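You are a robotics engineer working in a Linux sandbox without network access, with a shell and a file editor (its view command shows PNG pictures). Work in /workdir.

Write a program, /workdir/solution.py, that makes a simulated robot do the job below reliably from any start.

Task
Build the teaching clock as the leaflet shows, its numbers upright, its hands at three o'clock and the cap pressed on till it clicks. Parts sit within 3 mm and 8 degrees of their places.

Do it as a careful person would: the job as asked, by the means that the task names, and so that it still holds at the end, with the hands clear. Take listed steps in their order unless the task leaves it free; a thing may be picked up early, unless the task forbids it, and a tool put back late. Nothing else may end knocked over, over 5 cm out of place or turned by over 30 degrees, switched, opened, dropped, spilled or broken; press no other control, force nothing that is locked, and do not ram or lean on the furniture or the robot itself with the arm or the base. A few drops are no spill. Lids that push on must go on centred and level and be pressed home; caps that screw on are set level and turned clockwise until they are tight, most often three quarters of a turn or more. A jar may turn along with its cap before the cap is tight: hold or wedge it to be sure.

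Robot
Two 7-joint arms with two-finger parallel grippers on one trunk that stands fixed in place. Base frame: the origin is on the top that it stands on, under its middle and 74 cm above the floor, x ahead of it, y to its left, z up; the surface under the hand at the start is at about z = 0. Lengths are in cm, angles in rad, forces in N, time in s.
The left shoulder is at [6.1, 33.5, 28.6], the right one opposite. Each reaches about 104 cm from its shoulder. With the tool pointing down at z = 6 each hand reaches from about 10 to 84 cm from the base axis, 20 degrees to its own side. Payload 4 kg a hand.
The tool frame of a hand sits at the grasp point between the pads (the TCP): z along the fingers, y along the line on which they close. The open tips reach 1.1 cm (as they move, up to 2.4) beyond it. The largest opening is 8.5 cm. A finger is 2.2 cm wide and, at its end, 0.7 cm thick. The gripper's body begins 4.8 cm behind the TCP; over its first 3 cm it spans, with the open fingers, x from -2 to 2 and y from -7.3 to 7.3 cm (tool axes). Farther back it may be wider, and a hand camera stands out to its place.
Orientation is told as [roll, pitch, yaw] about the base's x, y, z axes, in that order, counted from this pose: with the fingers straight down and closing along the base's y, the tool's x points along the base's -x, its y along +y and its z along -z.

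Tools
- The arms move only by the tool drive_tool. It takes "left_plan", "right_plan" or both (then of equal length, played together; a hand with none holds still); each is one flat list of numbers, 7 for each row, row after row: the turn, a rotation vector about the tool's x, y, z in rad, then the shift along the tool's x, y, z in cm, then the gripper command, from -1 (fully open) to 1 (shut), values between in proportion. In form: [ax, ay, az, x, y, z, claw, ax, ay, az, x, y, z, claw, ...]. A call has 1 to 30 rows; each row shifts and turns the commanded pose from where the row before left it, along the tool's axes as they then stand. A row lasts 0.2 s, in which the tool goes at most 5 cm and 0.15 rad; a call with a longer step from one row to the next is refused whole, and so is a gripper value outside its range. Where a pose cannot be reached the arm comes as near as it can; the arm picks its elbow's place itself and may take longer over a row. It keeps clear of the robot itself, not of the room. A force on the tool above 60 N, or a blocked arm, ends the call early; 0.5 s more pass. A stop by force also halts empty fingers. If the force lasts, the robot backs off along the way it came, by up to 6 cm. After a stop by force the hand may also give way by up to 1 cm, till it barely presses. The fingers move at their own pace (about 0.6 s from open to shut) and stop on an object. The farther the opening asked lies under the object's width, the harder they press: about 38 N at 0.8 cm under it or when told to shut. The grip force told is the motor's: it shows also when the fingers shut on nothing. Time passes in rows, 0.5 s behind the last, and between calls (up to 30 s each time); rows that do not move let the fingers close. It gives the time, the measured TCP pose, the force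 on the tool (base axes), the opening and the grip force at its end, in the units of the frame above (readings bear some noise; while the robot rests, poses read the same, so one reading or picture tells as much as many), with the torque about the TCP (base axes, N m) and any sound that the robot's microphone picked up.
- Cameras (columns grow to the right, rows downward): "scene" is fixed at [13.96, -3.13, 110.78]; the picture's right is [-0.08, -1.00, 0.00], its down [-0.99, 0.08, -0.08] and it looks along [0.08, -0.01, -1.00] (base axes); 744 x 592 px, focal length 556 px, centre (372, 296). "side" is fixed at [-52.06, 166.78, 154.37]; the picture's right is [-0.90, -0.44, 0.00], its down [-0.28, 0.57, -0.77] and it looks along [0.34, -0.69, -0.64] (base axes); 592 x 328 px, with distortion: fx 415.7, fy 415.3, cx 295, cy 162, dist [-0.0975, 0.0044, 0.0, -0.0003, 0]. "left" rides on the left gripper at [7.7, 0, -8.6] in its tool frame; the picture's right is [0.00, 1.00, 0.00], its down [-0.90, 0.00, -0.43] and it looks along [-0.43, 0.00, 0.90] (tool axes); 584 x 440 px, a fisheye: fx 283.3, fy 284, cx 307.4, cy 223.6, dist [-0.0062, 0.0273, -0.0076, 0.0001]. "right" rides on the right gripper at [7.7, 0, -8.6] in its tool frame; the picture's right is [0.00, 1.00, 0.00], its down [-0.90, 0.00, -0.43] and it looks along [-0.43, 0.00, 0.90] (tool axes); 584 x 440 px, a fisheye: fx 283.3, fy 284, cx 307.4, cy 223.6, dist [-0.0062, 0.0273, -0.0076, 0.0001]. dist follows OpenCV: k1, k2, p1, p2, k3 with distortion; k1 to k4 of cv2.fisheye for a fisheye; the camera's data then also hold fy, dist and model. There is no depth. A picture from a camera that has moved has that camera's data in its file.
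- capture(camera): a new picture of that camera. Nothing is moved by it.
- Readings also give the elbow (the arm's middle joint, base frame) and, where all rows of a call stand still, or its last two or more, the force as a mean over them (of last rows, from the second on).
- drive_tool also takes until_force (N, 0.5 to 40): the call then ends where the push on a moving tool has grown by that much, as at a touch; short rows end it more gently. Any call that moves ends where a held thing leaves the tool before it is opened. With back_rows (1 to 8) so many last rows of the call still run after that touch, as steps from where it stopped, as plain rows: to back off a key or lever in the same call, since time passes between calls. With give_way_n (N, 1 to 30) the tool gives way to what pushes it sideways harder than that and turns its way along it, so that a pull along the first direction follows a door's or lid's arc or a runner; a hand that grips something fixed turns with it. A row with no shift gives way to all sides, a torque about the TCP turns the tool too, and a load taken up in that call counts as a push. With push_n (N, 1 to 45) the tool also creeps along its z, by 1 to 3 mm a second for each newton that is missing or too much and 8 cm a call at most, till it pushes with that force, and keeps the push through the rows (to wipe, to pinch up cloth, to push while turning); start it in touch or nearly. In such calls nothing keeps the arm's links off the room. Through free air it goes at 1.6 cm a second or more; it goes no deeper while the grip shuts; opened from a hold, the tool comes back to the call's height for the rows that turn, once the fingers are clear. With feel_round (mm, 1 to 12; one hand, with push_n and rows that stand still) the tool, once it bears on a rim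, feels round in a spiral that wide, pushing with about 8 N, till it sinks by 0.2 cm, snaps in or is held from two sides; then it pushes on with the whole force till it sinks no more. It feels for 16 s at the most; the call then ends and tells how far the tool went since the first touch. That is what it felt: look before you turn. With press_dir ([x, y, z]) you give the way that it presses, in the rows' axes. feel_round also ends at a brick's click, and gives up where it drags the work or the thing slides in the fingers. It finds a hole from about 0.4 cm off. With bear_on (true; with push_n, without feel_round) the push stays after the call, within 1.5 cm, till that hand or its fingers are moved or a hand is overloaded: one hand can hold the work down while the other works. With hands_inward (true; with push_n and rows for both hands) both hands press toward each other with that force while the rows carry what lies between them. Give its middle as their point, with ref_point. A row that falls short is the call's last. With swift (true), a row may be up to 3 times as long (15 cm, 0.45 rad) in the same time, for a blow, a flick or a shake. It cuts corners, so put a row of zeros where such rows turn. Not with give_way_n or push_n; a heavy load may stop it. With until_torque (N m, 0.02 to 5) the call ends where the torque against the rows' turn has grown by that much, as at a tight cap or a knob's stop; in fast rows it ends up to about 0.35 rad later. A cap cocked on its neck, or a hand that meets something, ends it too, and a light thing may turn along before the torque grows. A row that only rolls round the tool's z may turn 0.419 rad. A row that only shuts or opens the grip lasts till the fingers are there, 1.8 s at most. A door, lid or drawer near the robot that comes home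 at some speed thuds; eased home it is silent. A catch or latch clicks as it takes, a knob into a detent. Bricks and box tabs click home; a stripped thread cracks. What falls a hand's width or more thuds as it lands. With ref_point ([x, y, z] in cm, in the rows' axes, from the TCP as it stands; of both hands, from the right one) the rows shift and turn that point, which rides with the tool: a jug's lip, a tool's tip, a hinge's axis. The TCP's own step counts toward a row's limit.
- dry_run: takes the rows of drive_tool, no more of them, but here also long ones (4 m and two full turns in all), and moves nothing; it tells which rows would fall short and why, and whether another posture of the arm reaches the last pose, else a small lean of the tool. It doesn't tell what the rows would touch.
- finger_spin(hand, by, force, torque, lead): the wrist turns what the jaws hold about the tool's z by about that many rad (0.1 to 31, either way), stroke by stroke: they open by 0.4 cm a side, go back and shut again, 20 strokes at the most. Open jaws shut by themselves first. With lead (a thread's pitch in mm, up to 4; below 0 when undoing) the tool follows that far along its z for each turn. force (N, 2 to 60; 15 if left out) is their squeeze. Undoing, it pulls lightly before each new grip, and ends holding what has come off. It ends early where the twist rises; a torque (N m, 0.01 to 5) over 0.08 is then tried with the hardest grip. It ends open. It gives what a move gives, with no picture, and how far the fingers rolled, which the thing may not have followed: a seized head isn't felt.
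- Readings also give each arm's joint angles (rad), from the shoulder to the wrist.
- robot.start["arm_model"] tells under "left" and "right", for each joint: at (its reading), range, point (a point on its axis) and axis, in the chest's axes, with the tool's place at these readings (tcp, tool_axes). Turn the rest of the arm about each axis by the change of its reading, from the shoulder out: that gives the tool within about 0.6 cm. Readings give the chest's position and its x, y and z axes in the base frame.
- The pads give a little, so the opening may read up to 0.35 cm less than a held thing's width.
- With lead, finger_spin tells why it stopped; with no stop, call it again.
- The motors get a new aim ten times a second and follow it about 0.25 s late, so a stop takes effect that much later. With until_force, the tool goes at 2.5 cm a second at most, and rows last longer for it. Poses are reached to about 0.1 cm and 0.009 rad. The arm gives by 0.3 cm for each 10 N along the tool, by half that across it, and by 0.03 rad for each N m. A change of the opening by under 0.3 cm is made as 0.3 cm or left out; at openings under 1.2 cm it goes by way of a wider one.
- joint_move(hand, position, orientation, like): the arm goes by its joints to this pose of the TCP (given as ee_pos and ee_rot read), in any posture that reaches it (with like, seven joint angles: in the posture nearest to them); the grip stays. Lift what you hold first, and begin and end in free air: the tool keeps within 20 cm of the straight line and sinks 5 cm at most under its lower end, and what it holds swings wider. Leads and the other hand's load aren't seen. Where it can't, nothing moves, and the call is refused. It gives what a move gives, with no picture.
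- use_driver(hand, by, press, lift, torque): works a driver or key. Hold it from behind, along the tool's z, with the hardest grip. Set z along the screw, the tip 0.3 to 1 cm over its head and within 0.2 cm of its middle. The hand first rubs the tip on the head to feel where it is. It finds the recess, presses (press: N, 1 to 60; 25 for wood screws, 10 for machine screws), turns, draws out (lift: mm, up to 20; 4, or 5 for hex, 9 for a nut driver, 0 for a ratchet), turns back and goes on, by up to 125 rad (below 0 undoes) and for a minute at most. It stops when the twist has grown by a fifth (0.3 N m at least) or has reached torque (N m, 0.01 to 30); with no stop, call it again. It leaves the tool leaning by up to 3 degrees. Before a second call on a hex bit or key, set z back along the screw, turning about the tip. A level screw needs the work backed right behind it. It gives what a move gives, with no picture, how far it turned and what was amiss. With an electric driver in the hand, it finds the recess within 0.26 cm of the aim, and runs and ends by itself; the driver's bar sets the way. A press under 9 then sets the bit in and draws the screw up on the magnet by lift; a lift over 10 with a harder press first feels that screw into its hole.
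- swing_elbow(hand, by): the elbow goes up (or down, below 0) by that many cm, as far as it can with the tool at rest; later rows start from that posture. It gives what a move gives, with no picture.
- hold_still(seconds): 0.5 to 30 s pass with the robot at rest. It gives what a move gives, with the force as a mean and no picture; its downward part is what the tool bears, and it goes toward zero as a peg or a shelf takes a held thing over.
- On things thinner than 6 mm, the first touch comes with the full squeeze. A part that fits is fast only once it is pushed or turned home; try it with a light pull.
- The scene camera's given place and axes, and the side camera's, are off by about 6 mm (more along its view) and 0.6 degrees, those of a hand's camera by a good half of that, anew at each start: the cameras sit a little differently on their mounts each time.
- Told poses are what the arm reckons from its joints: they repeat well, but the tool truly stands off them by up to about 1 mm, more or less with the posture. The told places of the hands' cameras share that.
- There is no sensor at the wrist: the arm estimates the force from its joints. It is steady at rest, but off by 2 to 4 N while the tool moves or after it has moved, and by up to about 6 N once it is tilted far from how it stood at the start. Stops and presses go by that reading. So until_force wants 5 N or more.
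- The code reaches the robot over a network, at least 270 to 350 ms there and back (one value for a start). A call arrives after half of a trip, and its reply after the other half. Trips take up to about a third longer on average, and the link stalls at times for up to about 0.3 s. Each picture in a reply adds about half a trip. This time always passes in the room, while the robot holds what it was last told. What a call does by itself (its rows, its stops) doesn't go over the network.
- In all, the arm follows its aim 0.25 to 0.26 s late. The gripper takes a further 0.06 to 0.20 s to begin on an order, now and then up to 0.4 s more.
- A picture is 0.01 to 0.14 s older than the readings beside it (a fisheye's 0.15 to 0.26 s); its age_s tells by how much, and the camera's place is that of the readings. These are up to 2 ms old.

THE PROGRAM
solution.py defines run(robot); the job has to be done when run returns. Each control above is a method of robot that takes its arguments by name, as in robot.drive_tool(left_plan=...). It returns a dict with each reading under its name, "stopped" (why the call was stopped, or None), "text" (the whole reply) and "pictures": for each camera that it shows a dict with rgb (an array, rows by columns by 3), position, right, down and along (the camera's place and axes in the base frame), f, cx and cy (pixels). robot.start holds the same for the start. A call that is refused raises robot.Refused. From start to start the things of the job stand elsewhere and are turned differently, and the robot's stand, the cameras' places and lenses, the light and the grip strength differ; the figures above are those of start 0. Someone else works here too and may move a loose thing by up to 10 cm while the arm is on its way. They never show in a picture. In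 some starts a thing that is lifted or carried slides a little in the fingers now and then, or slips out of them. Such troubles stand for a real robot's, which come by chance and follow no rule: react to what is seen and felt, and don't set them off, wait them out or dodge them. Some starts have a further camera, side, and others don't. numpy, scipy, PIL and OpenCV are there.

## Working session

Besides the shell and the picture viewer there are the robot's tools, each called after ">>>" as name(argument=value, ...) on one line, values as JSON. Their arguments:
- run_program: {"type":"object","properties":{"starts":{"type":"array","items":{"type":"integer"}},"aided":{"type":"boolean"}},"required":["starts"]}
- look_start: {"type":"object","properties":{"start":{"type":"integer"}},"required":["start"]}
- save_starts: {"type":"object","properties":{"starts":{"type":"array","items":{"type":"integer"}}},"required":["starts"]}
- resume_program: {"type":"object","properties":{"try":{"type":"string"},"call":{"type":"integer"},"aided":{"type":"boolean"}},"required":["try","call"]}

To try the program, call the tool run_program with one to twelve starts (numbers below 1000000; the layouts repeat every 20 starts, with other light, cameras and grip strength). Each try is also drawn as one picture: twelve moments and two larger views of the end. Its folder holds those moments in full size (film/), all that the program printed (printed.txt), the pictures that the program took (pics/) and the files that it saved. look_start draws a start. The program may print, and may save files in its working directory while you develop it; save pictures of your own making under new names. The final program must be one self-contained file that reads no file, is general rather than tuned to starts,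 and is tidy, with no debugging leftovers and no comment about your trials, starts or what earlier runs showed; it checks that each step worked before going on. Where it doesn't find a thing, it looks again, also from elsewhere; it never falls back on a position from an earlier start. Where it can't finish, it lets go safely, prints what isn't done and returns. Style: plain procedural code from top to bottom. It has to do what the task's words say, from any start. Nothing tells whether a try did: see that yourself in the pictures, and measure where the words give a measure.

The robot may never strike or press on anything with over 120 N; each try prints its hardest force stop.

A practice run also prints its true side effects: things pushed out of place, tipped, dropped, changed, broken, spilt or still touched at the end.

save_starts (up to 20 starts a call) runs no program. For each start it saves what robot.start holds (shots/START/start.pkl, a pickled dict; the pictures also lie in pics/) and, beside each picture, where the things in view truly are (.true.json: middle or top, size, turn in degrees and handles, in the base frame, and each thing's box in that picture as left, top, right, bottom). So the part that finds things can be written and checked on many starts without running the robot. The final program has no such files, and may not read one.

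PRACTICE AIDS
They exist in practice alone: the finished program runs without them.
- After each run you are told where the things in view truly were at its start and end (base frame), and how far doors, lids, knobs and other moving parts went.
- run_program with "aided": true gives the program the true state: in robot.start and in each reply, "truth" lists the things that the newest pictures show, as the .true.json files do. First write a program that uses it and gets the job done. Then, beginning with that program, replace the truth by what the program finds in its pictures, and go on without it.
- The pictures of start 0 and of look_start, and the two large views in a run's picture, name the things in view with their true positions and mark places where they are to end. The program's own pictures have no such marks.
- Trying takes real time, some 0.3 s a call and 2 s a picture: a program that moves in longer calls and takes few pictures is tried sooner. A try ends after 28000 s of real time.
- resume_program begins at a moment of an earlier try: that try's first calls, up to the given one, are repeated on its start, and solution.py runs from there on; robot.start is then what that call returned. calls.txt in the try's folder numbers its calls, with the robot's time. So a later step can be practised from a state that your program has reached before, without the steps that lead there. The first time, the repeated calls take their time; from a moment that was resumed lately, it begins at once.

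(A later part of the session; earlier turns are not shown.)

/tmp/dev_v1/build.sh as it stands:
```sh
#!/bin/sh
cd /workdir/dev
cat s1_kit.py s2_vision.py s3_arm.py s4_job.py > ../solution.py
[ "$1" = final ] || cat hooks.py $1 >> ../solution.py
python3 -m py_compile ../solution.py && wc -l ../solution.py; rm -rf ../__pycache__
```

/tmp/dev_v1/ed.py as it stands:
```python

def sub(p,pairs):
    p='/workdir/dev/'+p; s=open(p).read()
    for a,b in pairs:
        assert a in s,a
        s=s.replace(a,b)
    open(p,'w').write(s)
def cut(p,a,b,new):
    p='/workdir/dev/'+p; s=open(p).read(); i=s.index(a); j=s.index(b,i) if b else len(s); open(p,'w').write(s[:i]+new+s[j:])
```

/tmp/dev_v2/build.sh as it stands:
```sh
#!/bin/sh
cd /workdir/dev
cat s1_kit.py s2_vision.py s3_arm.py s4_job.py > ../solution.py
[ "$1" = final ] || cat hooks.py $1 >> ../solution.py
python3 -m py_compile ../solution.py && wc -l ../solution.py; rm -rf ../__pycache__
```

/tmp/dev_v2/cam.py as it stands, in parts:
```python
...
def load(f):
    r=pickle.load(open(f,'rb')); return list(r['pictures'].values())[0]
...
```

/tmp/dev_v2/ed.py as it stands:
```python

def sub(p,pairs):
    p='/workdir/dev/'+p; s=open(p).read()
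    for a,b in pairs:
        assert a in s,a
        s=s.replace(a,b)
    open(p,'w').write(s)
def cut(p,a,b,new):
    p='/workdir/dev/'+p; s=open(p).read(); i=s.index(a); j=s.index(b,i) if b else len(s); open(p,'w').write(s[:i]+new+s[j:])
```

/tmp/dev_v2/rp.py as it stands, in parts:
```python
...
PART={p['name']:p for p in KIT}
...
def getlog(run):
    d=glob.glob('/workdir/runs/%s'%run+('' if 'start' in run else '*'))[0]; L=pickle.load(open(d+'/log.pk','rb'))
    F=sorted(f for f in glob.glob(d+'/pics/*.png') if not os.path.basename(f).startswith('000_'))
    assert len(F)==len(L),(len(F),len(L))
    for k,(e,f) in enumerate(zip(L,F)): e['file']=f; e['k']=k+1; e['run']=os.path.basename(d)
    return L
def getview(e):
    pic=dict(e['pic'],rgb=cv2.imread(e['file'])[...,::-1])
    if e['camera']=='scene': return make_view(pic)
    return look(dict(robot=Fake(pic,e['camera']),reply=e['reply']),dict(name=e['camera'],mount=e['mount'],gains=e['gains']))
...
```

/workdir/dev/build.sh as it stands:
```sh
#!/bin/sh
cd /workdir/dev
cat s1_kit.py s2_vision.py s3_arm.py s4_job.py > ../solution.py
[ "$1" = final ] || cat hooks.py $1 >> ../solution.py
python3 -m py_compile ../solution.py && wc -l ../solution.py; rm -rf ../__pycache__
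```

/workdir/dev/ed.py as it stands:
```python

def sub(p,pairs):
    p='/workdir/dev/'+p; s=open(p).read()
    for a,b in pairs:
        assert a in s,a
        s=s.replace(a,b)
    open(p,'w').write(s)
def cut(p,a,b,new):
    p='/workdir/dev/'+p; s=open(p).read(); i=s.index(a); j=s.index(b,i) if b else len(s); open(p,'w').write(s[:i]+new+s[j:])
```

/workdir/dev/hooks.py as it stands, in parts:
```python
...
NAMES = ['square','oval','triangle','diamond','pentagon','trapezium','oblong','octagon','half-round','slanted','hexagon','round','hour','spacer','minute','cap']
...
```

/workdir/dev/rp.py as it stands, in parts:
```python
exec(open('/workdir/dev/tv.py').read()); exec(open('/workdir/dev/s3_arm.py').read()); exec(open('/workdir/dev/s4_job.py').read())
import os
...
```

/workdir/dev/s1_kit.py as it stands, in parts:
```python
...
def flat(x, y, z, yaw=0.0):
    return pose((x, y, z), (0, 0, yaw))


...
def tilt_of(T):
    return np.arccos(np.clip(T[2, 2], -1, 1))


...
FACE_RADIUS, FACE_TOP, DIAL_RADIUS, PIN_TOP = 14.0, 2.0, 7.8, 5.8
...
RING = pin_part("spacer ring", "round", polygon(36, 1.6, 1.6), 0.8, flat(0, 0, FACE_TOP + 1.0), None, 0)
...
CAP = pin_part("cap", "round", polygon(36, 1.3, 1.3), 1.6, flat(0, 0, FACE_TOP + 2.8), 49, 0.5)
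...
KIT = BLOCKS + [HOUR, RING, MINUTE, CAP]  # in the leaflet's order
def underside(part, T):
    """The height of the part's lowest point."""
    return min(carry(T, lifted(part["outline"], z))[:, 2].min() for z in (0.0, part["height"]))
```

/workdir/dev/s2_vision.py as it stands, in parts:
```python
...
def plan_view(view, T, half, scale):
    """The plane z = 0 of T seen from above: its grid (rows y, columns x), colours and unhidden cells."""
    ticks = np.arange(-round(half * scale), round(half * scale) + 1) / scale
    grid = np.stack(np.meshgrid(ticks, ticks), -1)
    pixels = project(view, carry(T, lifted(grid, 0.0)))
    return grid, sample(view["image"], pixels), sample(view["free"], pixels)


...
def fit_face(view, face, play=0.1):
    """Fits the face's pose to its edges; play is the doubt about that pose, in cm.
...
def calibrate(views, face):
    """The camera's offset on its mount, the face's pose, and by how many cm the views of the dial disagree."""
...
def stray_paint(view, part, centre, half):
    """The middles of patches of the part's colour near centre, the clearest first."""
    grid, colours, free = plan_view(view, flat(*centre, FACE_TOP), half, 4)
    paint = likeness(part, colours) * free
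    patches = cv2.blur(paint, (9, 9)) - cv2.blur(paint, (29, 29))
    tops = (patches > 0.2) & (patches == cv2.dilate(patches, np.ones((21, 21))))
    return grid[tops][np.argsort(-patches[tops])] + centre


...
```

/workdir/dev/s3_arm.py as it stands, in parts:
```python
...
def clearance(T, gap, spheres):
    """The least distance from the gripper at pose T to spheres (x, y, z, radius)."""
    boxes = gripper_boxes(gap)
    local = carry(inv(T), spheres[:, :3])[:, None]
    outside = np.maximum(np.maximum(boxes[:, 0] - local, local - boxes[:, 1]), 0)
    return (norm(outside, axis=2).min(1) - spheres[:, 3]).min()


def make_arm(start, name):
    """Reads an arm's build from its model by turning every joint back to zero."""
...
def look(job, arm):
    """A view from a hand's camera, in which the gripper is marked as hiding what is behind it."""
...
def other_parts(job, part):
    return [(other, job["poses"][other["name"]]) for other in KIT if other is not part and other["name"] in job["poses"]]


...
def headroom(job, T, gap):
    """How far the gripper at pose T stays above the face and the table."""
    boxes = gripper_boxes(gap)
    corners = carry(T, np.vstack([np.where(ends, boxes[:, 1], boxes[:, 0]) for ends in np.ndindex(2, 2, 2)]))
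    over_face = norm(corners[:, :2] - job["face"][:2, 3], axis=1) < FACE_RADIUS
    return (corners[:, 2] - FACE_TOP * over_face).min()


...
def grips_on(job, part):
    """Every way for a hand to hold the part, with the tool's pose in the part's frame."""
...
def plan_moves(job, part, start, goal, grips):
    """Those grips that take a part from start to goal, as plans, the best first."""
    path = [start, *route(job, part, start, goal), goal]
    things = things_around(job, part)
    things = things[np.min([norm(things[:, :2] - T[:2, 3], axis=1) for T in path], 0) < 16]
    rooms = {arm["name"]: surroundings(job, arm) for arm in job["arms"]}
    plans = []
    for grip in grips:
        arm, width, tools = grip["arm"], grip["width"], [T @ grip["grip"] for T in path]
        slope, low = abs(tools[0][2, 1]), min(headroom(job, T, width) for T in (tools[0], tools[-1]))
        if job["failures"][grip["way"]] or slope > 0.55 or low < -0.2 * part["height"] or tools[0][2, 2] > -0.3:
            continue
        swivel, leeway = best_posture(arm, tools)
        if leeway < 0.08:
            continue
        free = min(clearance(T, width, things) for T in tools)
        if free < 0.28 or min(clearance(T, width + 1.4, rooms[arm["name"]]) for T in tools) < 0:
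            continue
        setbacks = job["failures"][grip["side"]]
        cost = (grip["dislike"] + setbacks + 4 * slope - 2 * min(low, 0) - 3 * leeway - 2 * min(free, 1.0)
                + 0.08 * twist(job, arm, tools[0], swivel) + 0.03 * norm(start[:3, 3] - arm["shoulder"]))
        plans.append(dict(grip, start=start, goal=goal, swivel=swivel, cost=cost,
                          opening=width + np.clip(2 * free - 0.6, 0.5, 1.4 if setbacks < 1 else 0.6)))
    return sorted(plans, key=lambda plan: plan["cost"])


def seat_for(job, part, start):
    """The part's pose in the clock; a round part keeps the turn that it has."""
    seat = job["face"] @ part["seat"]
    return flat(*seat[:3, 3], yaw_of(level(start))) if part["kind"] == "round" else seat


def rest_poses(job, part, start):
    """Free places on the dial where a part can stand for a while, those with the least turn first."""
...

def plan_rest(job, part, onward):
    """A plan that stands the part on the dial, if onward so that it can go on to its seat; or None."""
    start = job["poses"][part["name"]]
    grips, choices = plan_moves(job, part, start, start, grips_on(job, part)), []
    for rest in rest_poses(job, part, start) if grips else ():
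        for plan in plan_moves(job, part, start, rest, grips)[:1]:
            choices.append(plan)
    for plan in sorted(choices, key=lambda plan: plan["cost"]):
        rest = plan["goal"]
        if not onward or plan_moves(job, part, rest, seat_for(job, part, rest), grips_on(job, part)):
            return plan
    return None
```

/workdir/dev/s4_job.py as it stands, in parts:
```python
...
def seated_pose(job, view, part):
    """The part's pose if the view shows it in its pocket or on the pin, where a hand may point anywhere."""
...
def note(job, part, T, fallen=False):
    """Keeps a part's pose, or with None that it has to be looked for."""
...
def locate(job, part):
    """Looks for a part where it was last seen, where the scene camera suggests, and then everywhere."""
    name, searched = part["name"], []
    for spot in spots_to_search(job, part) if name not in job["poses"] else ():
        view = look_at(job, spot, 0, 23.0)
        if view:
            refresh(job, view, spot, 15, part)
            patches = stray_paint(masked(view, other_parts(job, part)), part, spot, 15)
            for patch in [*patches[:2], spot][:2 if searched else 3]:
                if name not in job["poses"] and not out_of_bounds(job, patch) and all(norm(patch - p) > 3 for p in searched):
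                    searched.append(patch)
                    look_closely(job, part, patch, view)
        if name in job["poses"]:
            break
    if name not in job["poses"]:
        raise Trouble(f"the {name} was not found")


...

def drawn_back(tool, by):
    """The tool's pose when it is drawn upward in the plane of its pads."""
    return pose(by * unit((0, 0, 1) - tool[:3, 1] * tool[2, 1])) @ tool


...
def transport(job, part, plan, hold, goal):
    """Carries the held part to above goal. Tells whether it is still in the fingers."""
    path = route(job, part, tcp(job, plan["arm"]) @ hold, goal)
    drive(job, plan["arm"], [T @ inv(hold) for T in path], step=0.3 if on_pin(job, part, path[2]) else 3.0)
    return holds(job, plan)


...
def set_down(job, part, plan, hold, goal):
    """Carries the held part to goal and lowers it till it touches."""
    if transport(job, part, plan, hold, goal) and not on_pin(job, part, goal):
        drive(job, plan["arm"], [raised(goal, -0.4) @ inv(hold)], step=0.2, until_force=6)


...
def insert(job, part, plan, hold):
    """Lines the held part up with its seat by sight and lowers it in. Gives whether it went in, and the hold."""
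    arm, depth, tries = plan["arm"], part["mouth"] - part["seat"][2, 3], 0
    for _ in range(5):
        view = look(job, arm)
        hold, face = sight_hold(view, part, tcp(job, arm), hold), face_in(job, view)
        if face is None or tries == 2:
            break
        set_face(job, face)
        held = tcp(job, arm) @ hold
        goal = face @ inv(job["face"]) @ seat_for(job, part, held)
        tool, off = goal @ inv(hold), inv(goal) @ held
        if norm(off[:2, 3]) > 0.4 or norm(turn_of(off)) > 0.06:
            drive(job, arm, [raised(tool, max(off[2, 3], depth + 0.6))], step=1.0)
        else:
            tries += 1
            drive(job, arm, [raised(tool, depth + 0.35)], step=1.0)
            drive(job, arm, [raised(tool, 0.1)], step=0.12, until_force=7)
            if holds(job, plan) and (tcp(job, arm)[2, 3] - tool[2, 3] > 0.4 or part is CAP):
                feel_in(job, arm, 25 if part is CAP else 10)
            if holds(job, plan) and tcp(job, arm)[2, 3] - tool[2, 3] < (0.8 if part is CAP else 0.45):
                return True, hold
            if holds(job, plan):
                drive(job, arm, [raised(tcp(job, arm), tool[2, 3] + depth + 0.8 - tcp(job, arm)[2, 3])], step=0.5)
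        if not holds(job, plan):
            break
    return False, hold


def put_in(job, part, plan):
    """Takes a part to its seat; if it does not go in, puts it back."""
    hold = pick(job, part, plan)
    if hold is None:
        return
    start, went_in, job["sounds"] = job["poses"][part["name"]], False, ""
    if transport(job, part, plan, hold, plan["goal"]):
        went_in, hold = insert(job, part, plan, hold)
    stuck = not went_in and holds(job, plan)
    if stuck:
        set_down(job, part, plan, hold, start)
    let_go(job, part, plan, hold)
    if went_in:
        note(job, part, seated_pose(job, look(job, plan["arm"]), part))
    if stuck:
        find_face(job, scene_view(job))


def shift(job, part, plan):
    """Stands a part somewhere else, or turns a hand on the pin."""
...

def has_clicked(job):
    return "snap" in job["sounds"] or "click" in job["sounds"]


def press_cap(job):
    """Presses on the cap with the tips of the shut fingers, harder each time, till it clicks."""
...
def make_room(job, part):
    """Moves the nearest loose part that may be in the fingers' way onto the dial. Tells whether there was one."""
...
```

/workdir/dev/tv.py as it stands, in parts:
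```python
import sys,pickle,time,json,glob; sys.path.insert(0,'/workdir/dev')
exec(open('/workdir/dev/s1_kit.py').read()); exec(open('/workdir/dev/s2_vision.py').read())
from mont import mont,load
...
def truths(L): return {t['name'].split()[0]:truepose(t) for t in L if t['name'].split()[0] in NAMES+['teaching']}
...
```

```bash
                        break
                drive(job, arm, [raised(touch, 2.0)], step=0.5)
                break
    note(job, CAP, None)


# ---------------------------------------------------------------- the job

def make_room(job, part):
    """Moves the nearest loose part that may be in the fingers' way onto the dial. Tells whether there was one."""
    ends = [job["poses"][part["name"]][:2, 3], (job["face"] @ part["seat"])[:2, 3]]
    loose = [(min(norm(T[:2, 3] - end) for end in ends), other) for other, T in other_parts(job, part)
             if other["name"] not in job["done"]]
    for distance, other in sorted(loose, key=lambda entry: entry[0]):
        plan = plan_rest(job, other, False) if distance < 9 else None
        if plan:
            shift(job, other, plan)
            locate(job, other)
            return True
    return False


def install(job, part):
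    """Brings a part to its seat, from wherever and however it lies, and sees that it sits there."""
    name = part["name"]
    for _ in range(16):
        locate(job, part)
        start = job["poses"][name]
        goal = seat_for(job, part, start)
        off = inv(goal) @ start
        if norm(off[:3, 3]) < 0.3 and norm(turn_of(off)) < 0.07:
            if part is not CAP or has_clicked(job):
                job["done"].add(name)
                return set_face(job, job["face"])
            press_cap(job)
            continue
        turning = part["kind"] == "hand" and norm(off[:3, 3]) < 0.5 and on_pin(job, part, start)
        grips = [grip for grip in grips_on(job, part) if not turning or grip["width"] < 2]
        plans = plan_moves(job, part, start, goal, grips) if turning or name not in job["fallen"] else []
        if plans:
            (shift if turning else put_in)(job, part, plans[0])
            continue
        plan = None if turning else plan_rest(job, part, name not in job["fallen"])
        if plan:
            shift(job, part, plan)
        elif not make_room(job, part):
            raise Trouble(f"the {name} cannot be gripped where it lies")
    raise Trouble(f"the {name} did not go into its place")


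def inspect(job):
    """Looks the clock over. A part that no view shows in its place no longer counts as done."""
    unsure = [part for part in KIT if part["name"] in job["done"] and part is not RING]
    for attempt in range(len(SIDES)):
        view = look_at(job, job["face"][:2, 3], attempt, 23.0) if unsure else None
        for part in list(unsure) if view else ():
            T = seated_pose(job, view, part)
            if T is not None and abs(yaw_of(inv(seat_for(job, part, T)) @ T)) < 0.08:
                unsure = [other for other in unsure if other is not part]
    for part in unsure:
        job["done"].remove(part["name"])
        note(job, part, None)
    return not unsure


def build(job, parts):
    for _ in range(3):
        for part in parts:
            if part["name"] not in job["done"]:
                install(job, part)
        if inspect(job):
            return
    raise Trouble("not every part could be seen in its place")


def run(robot):
    job = dict(robot=robot, reply=robot.start, arms=[make_arm(robot.start, name) for name in ("left", "right")],
               face=None, scene_gains=1.0, poses={}, last_seen={}, fallen=set(), carried=set(), done=set(),
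               failures=defaultdict(float), sounds="")
    try:
        picture = robot.start["pictures"]["scene"]
        find_face(job, make_view(picture))
        for arm in job["arms"]:
            calibrate_camera(job, arm)
        job["scene_gains"] = white_gains([make_view(picture)], job["backdrop"])
        scene = make_view(picture, gains=job["scene_gains"])
        for part in KIT:
            for spot in scene_spots(job, scene, part)[:1]:
                job["last_seen"][part["name"]] = spot
        for part in KIT:
            locate(job, part)
        build(job, KIT[:-1])
        build(job, KIT)
    except Trouble as trouble:
        print(f"Stopped: {trouble}. Not done:", ", ".join(part["name"] for part in KIT if part["name"] not in job["done"]))
    for arm in job["arms"]:
        park(job, arm)
EOF
python3 - <<'EOF'
exec(open('/workdir/dev/ed.py').read())
cut('hooks.py',"_wrap('plan_moves'","_run = run",'''def _pl(p): return p and (p['side'][1][0], p['side'][2], float(p['way'][3]), int(p['swivel']), round(float(p['cost']), 2), round(float(p['opening'] - p['width']), 2))
def _pm(r, job, part, s, g, grips):
    if traceback.extract_stack()[-3].name == 'install': print('  plan', part['name'], _p6(s), len(r), [_pl(p) for p in r[:2]])
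_wrap('plan_moves', _pm)
_wrap('plan_rest', lambda r, job, part, o: print('  REST', part['name'], _p6(job['poses'][part['name']]), _pl(r), r and _p6(r['goal'])))
_wrap('pick', lambda r, *a: print('  pick', 'ok' if r is not None else 'FAILED'))
_wrap('sight_hold', lambda r, view, part, tool, hold: print('  held', _p6(inv(hold) @ r)))
_wrap('seated_pose', lambda r, job, view, part: print('  seated', part['name'], r is not None and _p6(inv(job['face'] @ part['seat']) @ r)[5].round(1)))
_wrap('insert', lambda r, *a: print('  insert', r[0]))
_wrap('calibrate', lambda r, *a: print('  discord', round(r[2], 3)))
_wrap('inspect', lambda r, *a: print('  inspect', r))
_wrap('stray_paint', lambda r, view, part, *a: print('    paint', part['name'], r[:3].round(1).tolist()))
def _mf(r, views, part, spot):
    print('  FALLEN', part['name'], _p6(r[0]), 'tilt', np.degrees(tilt_of(r[0])).round(), round(r[1], 2)); LOG[-1].setdefault('fallen', []).append((part['name'], spot, len(views), r))
_wrap('measure_fallen', _mf)
def _fp(r, view, part, start, doubt, sunk=0.0, **k):
    who = traceback.extract_stack()[-3].name
    if who in ('sight_hold', 'seated_pose'):
        print('    fit', who, _p6(inv(start) @ r[0]), np.round(r[1:], 2)); LOG[-1].setdefault('fits', []).append((who, part['name'], start, r))
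_wrap('fit_part', _fp)
def _ff(r, view, face, **k):
    if r[0] is None or 'insert' in [f.name for f in traceback.extract_stack()]: print('    face', None if r[0] is None else _p6(inv(face) @ r[0]), len(r[1]['points']))
_wrap('fit_face', _ff)
def _rf(r, job, view, spot, half, target):
    old = LOG[-1]['poses']
    print('    saw', target['name'], _p6(job['poses'].get(target['name'])), {k: str(_p6(v)[[0,1,2,5]]) for k, v in job['poses'].items() if k not in old or norm(old[k][:3,3]-v[:3,3]) > .35})
_wrap('refresh', _rf)
''')
sub('hooks.py',[("_wrap('look', lambda *a: 0)","_wrap('look', lambda *a: 0)\n_wrap('find_face', lambda r, job, *a: print('FACE', _p6(job['face'])))")])
sub('tv.py',[("def draw(view","def draw(view")])
EOF
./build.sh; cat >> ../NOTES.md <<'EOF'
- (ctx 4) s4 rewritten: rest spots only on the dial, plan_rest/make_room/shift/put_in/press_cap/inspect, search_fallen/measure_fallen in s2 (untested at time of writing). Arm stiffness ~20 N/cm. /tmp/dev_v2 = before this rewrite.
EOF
```

```text
1524 ../solution.py
```

```bash
cd /workdir/dev; python3 - <<'EOF'
exec(open('/workdir/dev/ed.py').read())
sub('s4_job.py',[
('''[*patches[:2], spot][:2 if searched else 3]''','''list(patches[:2]) + ([] if searched else [spot])'''),
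('step=0.3 if on_pin','step=0.6 if on_pin'),
('> 0.4 or part is CAP):','> 0.4 or part is CAP and not has_clicked(job)):'),
('''    if stuck:
        set_down(job, part, plan, hold, start)
''','''    if stuck:
        job["failures"][plan["side"]] += 0.5
        set_down(job, part, plan, hold, start)
'''),
('''in job["done"] and part is not RING]''','''in job["done"] and part["kind"] != "round"]'''),
('''def has_clicked(job):
    return "snap" in job["sounds"] or "click" in job["sounds"]


''',''),
('''def drawn_back(tool, by):''','''def has_clicked(job):
    return "snap" in job["sounds"] or "click" in job["sounds"]


def drawn_back(tool, by):'''),
('''    if went_in:
        note(job, part, seated_pose(job, look(job, plan["arm"]), part))
''','''    if went_in and part is CAP and has_clicked(job):
        note(job, part, job["face"] @ part["seat"])
    elif went_in:
        note(job, part, seated_pose(job, look(job, plan["arm"]), part))
'''),
('''                break
    note(job, CAP, None)
''','''                break
    if not has_clicked(job):
        note(job, CAP, None)
'''),
])
cut('s4_job.py','def make_room','def install','''def make_room(job, part):
    """Moves a loose part that is in the fingers' way onto the dial. Tells whether there was one."""
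    start, neighbours = job["poses"][part["name"]], []
    goal = seat_for(job, part, start)
    for other, T in other_parts(job, part):
        distance = min(norm(T[:2, 3] - end[:2, 3]) for end in (start, goal))
        if other["name"] not in job["done"] and distance < 9:
            without = dict(job, poses={name: T for name, T in job["poses"].items() if name != other["name"]})
            neighbours.append((not plan_moves(without, part, start, goal, grips_on(job, part)), distance, other))
    for _, _, other in sorted(neighbours, key=lambda neighbour: neighbour[:2]):
        plan = plan_rest(job, other, False)
        if plan:
            shift(job, other, plan)
            locate(job, other)
            return True
    return False


''')
sub('s3_arm.py',[('1.4 if setbacks < 1 else 0.6','1.4 if setbacks < 0.95 else 0.6')])
sub('s2_vision.py',[('np.argsort(-patches[tops])]','np.argsort(0.015 * norm(grid[tops], axis=1) - patches[tops])]'),
('the clearest first."""\n    grid, colours, free = plan_view(view, flat(*centre, FACE_TOP), half, 4)','clear and near ones first."""\n    grid, colours, free = plan_view(view, flat(*centre, FACE_TOP), half, 4)')])
EOF
wc -l s*.py hooks.py
cat > /tmp/t3.py <<'EOF'
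exec(open('/workdir/dev/rp.py').read())
def mkjob(s,shift=(0,0)):
    st=pickle.load(open(f'/workdir/shots/{s}/start.pkl','rb'))
    L=json.load(open(f'/workdir/shots/{s}/pics/000_scene.true.json'))['things']
    for f in glob.glob(f'/workdir/shots/{s}/pics/*.true.json'): L=L+json.load(open(f))['things']
    tr=truths(L)
    if 'hexagon' in tr and 'square' in tr: tr['cap']=flat(*(2*tr['hexagon'][:3,3]-tr['square'][:3,3]))
    return dict(reply=st,arms=[make_arm(st,h) for h in('left','right')],face=flat(*shift,0)@tr['teaching'],backdrop=tr['teaching'],poses={p['name']:tr[n] for n,p in zip(NAMES,KIT) if n in tr},failures=defaultdict(float),done=set())
def sim(s,shift=(0,0)):
    job=mkjob(s,shift); out=[];t0=time.time()
    for n,p in zip(NAMES,KIT):
        if p['name'] not in job['poses']: out.append('?'); continue
        T=job['poses'][p['name']]; goal=seat_for(job,p,T)
        P=plan_moves(job,p,T,goal,grips_on(job,p))
        if P: out.append('%s%.2f'%(P[0]['side'][1][0],P[0]['way'][3])+('*' if P[0]['dislike']>1.4 else ''))
        else: out.append(n[:3].upper()+(':REST' if plan_rest(job,p,True) else ':NONE'))
        job['poses'][p['name']]=goal
    print(s,job['face'][:2,3].round(0),' '.join(out),round(time.time()-t0,1))
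if __name__=='__main__':
    for s in (0,1,3,8,14,15,18,19): sim(s)
    for s,t in ((8,(23.7,17.1)),(14,(19.8,2.8)),(0,(18,7)),(0,(16,7)),(4,(20,12))):
        sim(s,np.array(t)-mkjob(s)['face'][:2,3])
EOF
python3 /tmp/t3.py
cat > /tmp/t4.py <<'EOF'
exec(open('/workdir/dev/rp.py').read())
for d in sorted(glob.glob('/workdir/runs/009*')):
    L=getlog(os.path.basename(d)); o=[]
    for c in ('left','right'):
        E=[e for e in L if e['camera']==c and 'calibrate' in e['who']][:4]
        if len(E)<4: continue
        V=[getview(e) for e in E]; ok=[fit_face(v,E[0]['face'],play=.5)[0] is not None for v in V]
        o.append((sum(ok),round(calibrate(V,E[0]['face'])[2],3)))
    print(d[-7:],o,end='; ')
EOF
python3 /tmp/t4.py
```

```text
  180 s1_kit.py
  453 s2_vision.py
  342 s3_arm.py
  478 s4_job.py
    7 shapes.py
   79 hooks.py
 1539 total
Still running in the background as job /tmp/bash_jobs.1000/57daab5c260e (pid 3618).
```

```bash
J=/tmp/bash_jobs.1000/57daab5c260e; cat $J/rc 2>/dev/null; cat $J/stdout | tail -30; cat $J/stderr | tail; ps aux | grep "t[34].py" | head
```

```text
  180 s1_kit.py
  453 s2_vision.py
  342 s3_arm.py
  478 s4_job.py
    7 shapes.py
   79 hooks.py
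 1539 total
```

```bash
kill -- -$(cat /tmp/bash_jobs.1000/57daab5c260e/pid); sleep 1; cat /tmp/bash_jobs.1000/57daab5c260e/stdout | tail -12; cd /workdir/dev; cat > /tmp/t5.py <<'EOF'
__name__='x'
exec(open('/tmp/t3.py').read())
import cProfile,pstats
job=mkjob(0); p=KIT[11]; T=job['poses'][p['name']]
pr=cProfile.Profile(); pr.enable()
P=plan_moves(job,p,T,seat_for(job,p,T),grips_on(job,p)); pr.disable(); print(len(P))
pstats.Stats(pr).sort_stats('cumtime').print_stats(10)
EOF
timeout 200 python3 /tmp/t5.py | grep -v "^$" | cut -c1-130 | head -20
```

```text
  180 s1_kit.py
  453 s2_vision.py
  342 s3_arm.py
  478 s4_job.py
    7 shapes.py
   79 hooks.py
 1539 total
100
         1538617 function calls (1535335 primitive calls) in 1.441 seconds
   Ordered by: cumulative time
   List reduced from 188 to 10 due to restriction <10>
   ncalls  tottime  percall  cumtime  percall filename:lineno(function)
        1    0.005    0.005    1.431    1.431 <string>:285(plan_moves)
 4222/948    0.002    0.000    0.779    0.001 {built-in method builtins.min}
     2506    0.312    0.000    0.715    0.000 <string>:41(clearance)
     2788    0.074    0.000    0.622    0.000 <string>:70(postures)
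      384    0.008    0.000    0.613    0.002 <string>:86(best_posture)
     1368    0.001    0.000    0.385    0.000 <string>:301(<genexpr>)
     1496    0.001    0.000    0.331    0.000 <string>:300(<genexpr>)
    23900    0.299    0.000    0.299    0.000 {method 'reduce' of 'numpy.ufunc' objects}
```

```bash
cd /workdir/dev; python3 - <<'EOF'
exec(open('/workdir/dev/ed.py').read())
cut('s3_arm.py','def plan_rest',None,'''def plan_rest(job, part, onward):
    """A plan that stands the part on the dial, if onward so that it can go on to its seat; or None."""
    start, seat, choices = job["poses"][part["name"]], job["face"] @ part["seat"], []
    onward = onward and part["kind"] != "round"
    at_start, at_seat = (plan_moves(job, part, T, T, grips_on(job, part)) for T in (start, seat))
    for rest in rest_poses(job, part, start) if at_start and at_seat else ():
        plans = plan_moves(job, part, start, rest, at_start)
        if plans and (not onward or plan_moves(job, part, rest, seat, at_seat)):
            choices.append(plans[0])
        if len(choices) == 10:
            break
    return min(choices, key=lambda plan: plan["cost"], default=None)
''')
sub('s3_arm.py',[('if at_start and at_seat else ()','if at_start and (at_seat or not onward) else ()'),
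('''        slope, low = abs(tools[0][2, 1]), min(headroom(job, T, width) for T in (tools[0], tools[-1]))
        if job["failures"][grip["way"]] or slope > 0.55 or low < -0.2 * part["height"] or tools[0][2, 2] > -0.3:
            continue
''','''        slope, lean = abs(tools[0][2, 1]), np.pi - tilt_of(tools[0])
        low = min(headroom(job, T, width) for T in (tools[0], tools[-1]))
        if job["failures"][grip["way"]] or slope > 0.55 or lean > 1.25 or low < -0.2 * part["height"]:
            continue
'''),('setbacks + 4 * slope - 2','setbacks + 4 * slope + lean - 2')])
EOF
sed -i 's/round(time.time()-t0,1))/round(time.time()-t0,1),flush=True)/' /tmp/t3.py
(timeout 500 python3 /tmp/t3.py > /tmp/t3.out 2>&1 &)
cat > /tmp/t4.py <<'EOF'
exec(open('/workdir/dev/rp.py').read())
for d in sorted(glob.glob('/workdir/runs/009*')):
    L=getlog(os.path.basename(d)); o=[]
    for c in ('left','right'):
        E=[e for e in L if e['camera']==c and 'calibrate' in e['who']][:4]
        if len(E)<4: continue
        V=[getview(e) for e in E]; ok=[fit_face(v,E[0]['face'],play=.5)[0] is not None for v in V]
        o.append((sum(ok),float(round(calibrate(V,E[0]['face'])[2],3))))
    print(d[-7:],o,end='; ',flush=True)
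EOF
timeout 300 python3 /tmp/t4.py; sleep 200; echo; cat /tmp/t3.out
```

```text
_start1 [(4, 0.047), (4, 0.049)]; start10 [(4, 0.027), (4, 0.016)]; start11 [(4, 0.038), (4, 0.06)]; start12 [(4, 0.046), (4, 0.021)]; start13 [(4, 0.026), (4, 0.027)]; start14 [(1, 1.1)]; start17 [(4, 0.05), (4, 0.047)]; _start2 [(4, 0.033), (4, 0.04)]; _start3 [(4, 0.028), (4, 0.036)]; _start6 [(4, 0.028), (4, 0.026)]; _start7 [(4, 0.027), (4, 0.04)]; _start8 [(1, 0.218)]; 
0 [27.  7.] r0.30 l0.30 r0.30 l0.45 l0.30 r0.30 l0.30 r0.30 l0.60 r0.30 r0.30 l0.30 l0.15 SPA:REST r0.15 r0.15 28.4
1 [27.  7.] r0.30 l0.30 r0.30 l0.45 l0.30 r0.30 l0.30 r0.30 l0.60 r0.30 r0.30 l0.30 l0.15 SPA:REST r0.15 r0.15 26.4
3 [32. 12.] r0.30 l0.30 r0.30 l0.30 l0.30 r0.30 l0.30 r0.30 l0.30 r0.30 r0.30 l0.30 l0.15 SPA:REST r0.15 r0.15 24.9
8 [32. 17.] r0.30 l0.30 r0.30 l0.30 l0.30 r0.30 l0.30 r0.30 l0.30 r0.30 r0.30 l0.30 l0.15 SPA:REST r0.15 r0.15 22.0
14 [27.  7.] r0.30 l0.30 r0.30 l0.45 l0.45 r0.30 l0.30 r0.30 l0.60 r0.30 r0.30 l0.30 l0.15 SPA:REST r0.15 r0.15 27.8
15 [32.  2.] r0.30 l0.30 r0.30 l0.30 l0.30 r0.30 l0.30 r0.30 l0.60 r0.30 r0.30 l0.30 l0.15 SPA:REST r0.15 r0.15 30.7
18 [27.  7.] r0.30 l0.30 r0.30 l0.45 l0.45 r0.45 l0.30 r0.30 l0.45 r0.45 r0.30 l0.30 l0.15 SPA:REST r0.15 r0.15 26.3
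19 [27.  7.] r0.30 l0.30 r0.30 l0.45 l0.45 r0.30 l0.30 r0.30 l0.60 r0.30 r0.30 l0.30 l0.15 SPA:REST r0.15 r0.15 27.2
```

```bash
cd /workdir/dev; pkill -f t3.py; python3 - <<'EOF'
exec(open('/workdir/dev/ed.py').read())
sub('s3_arm.py',[('- spheres[:, 3]).min()','- spheres[:, 3]).min(initial=np.inf)'),
('''    things = things[np.min([norm(things[:, :2] - T[:2, 3], axis=1) for T in path], 0) < 16]
''','''    near = [things[(norm(things[:, :2] - T[:2, 3], axis=1) < 16) & (things[:, 2] > underside(part, T) + 0.05)] for T in path]
'''),
('min(clearance(T, width, things) for T in tools)','min(clearance(T, width, points) for T, points in zip(tools, near))')])
EOF
cat > /tmp/t6.py <<'EOF'
__name__='x'
exec(open('/tmp/t3.py').read())
for s,t in ((8,(23.7,17.1)),(14,(19.8,2.8)),(0,(17,7)),(4,(19,15)),(4,(22,-4))):
    job=mkjob(s,np.array(t)-mkjob(s)['face'][:2,3]); out=[]; P0=dict(job['poses']); job['poses']={}
    for p in KIT:
        seat=job['face']@p['seat']; P=plan_moves(job,p,seat,seat,grips_on(job,p)); job['poses'][p['name']]=seat
        out.append('%s:%d/%d'%(p['name'][-2:].strip(),sum(q['arm']['name']=='left' for q in P),sum(q['arm']['name']=='right' for q in P)))
    print(t,' '.join(out),flush=True)
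job=mkjob(8,np.array((23.7,17.1))-mkjob(8)['face'][:2,3]); print({k:v[:2,3].round() for k,v in job['poses'].items()})
EOF
timeout 500 python3 /tmp/t6.py; grep -h "teaching" ../runs/009_start8/pics/*.json 2>/dev/null | head -1 | cut -c1-200
```

```text
(23.7, 17.1) 1:39/41 2:33/38 3:45/57 4:24/35 5:34/73 6:15/34 7:11/21 8:19/45 9:16/25 10:23/30 11:42/44 12:118/134 nd:22/37 ng:167/217 nd:23/42 ap:174/218
(19.8, 2.8) 1:36/36 2:34/30 3:53/40 4:32/21 5:49/45 6:18/19 7:23/25 8:33/60 9:20/36 10:26/39 11:47/52 12:132/135 nd:31/33 ng:199/208 nd:32/32 ap:204/211
(17, 7) 1:33/33 2:31/28 3:50/40 4:18/18 5:12/13 6:4/7 7:12/28 8:23/57 9:15/33 10:19/33 11:42/50 12:124/141 nd:26/29 ng:175/204 nd:29/29 ap:185/204
(19, 15) 1:29/37 2:31/32 3:43/53 4:23/32 5:32/67 6:8/27 7:11/30 8:10/17 9:12/22 10:18/27 11:28/43 12:102/123 nd:22/36 ng:121/208 nd:19/39 ap:129/210
(22, -4) 1:34/34 2:36/23 3:47/32 4:28/12 5:71/50 6:20/21 7:23/24 8:53/64 9:27/31 10:29/35 11:40/42 12:99/93 nd:33/30 ng:206/195 nd:29/29 ap:207/202
{'block 1': array([27., -4.]), 'block 2': array([33., 46.]), 'block 3': array([ 34., -10.]), 'block 4': array([27., 39.]), 'block 5': array([26., 53.]), 'block 6': array([ 27., -10.]), 'block 7': array([33., 53.]), 'block 8': array([ 34., -17.]), 'block 9': array([26., 46.]), 'block 10': array([ 27., -17.]), 'block 11': array([34., -4.]), 'block 12': array([34., 40.]), 'hour hand': array([40., 51.]), 'spacer ring': array([40., 40.]), 'minute hand': array([ 40., -15.]), 'cap': array([40., -4.])}
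```

```bash
cd /workdir/dev; ./build.sh; python3 -m pyflakes ../solution.py 2>/dev/null | head; cat > /tmp/t7.py <<'EOF'
exec(open('/workdir/dev/rp.py').read())
# dry check of seated_pose / sight_hold on logged views
L=getlog('009_start2')
for e in L:
    if e['who'].startswith('look<install') or e['who']=='look<install':
        p=PART[e['part']]; i=[q['name'] for q in KIT].index(p['name'])
        job=dict(face=e['face'],done={q['name'] for q in KIT[:i]})
        v=getview(e); t=time.time(); r=seated_pose(job,v,p); nx=KIT[min(i+1,15)]
        print(p['name'],r is not None, seated_pose(dict(job,done=job['done']|{p['name']}),v,nx) is not None,round(time.time()-t,1),end='; ')
EOF
python3 /tmp/t7.py
```

```text
1533 ../solution.py
block 1 True False 0.1; block 2 True False 0.1; block 3 True False 0.1; block 4 True False 0.1; block 5 True False 0.1; block 6 True False 0.1; block 7 True False 0.0; block 8 True False 0.1; block 9 True False 0.1; block 10 True False 0.1; block 11 True False 0.1; block 12 True False 0.1; hour hand True False 0.1; spacer ring True False 0.1; minute hand True False 0.1; cap True True 0.1; 
```

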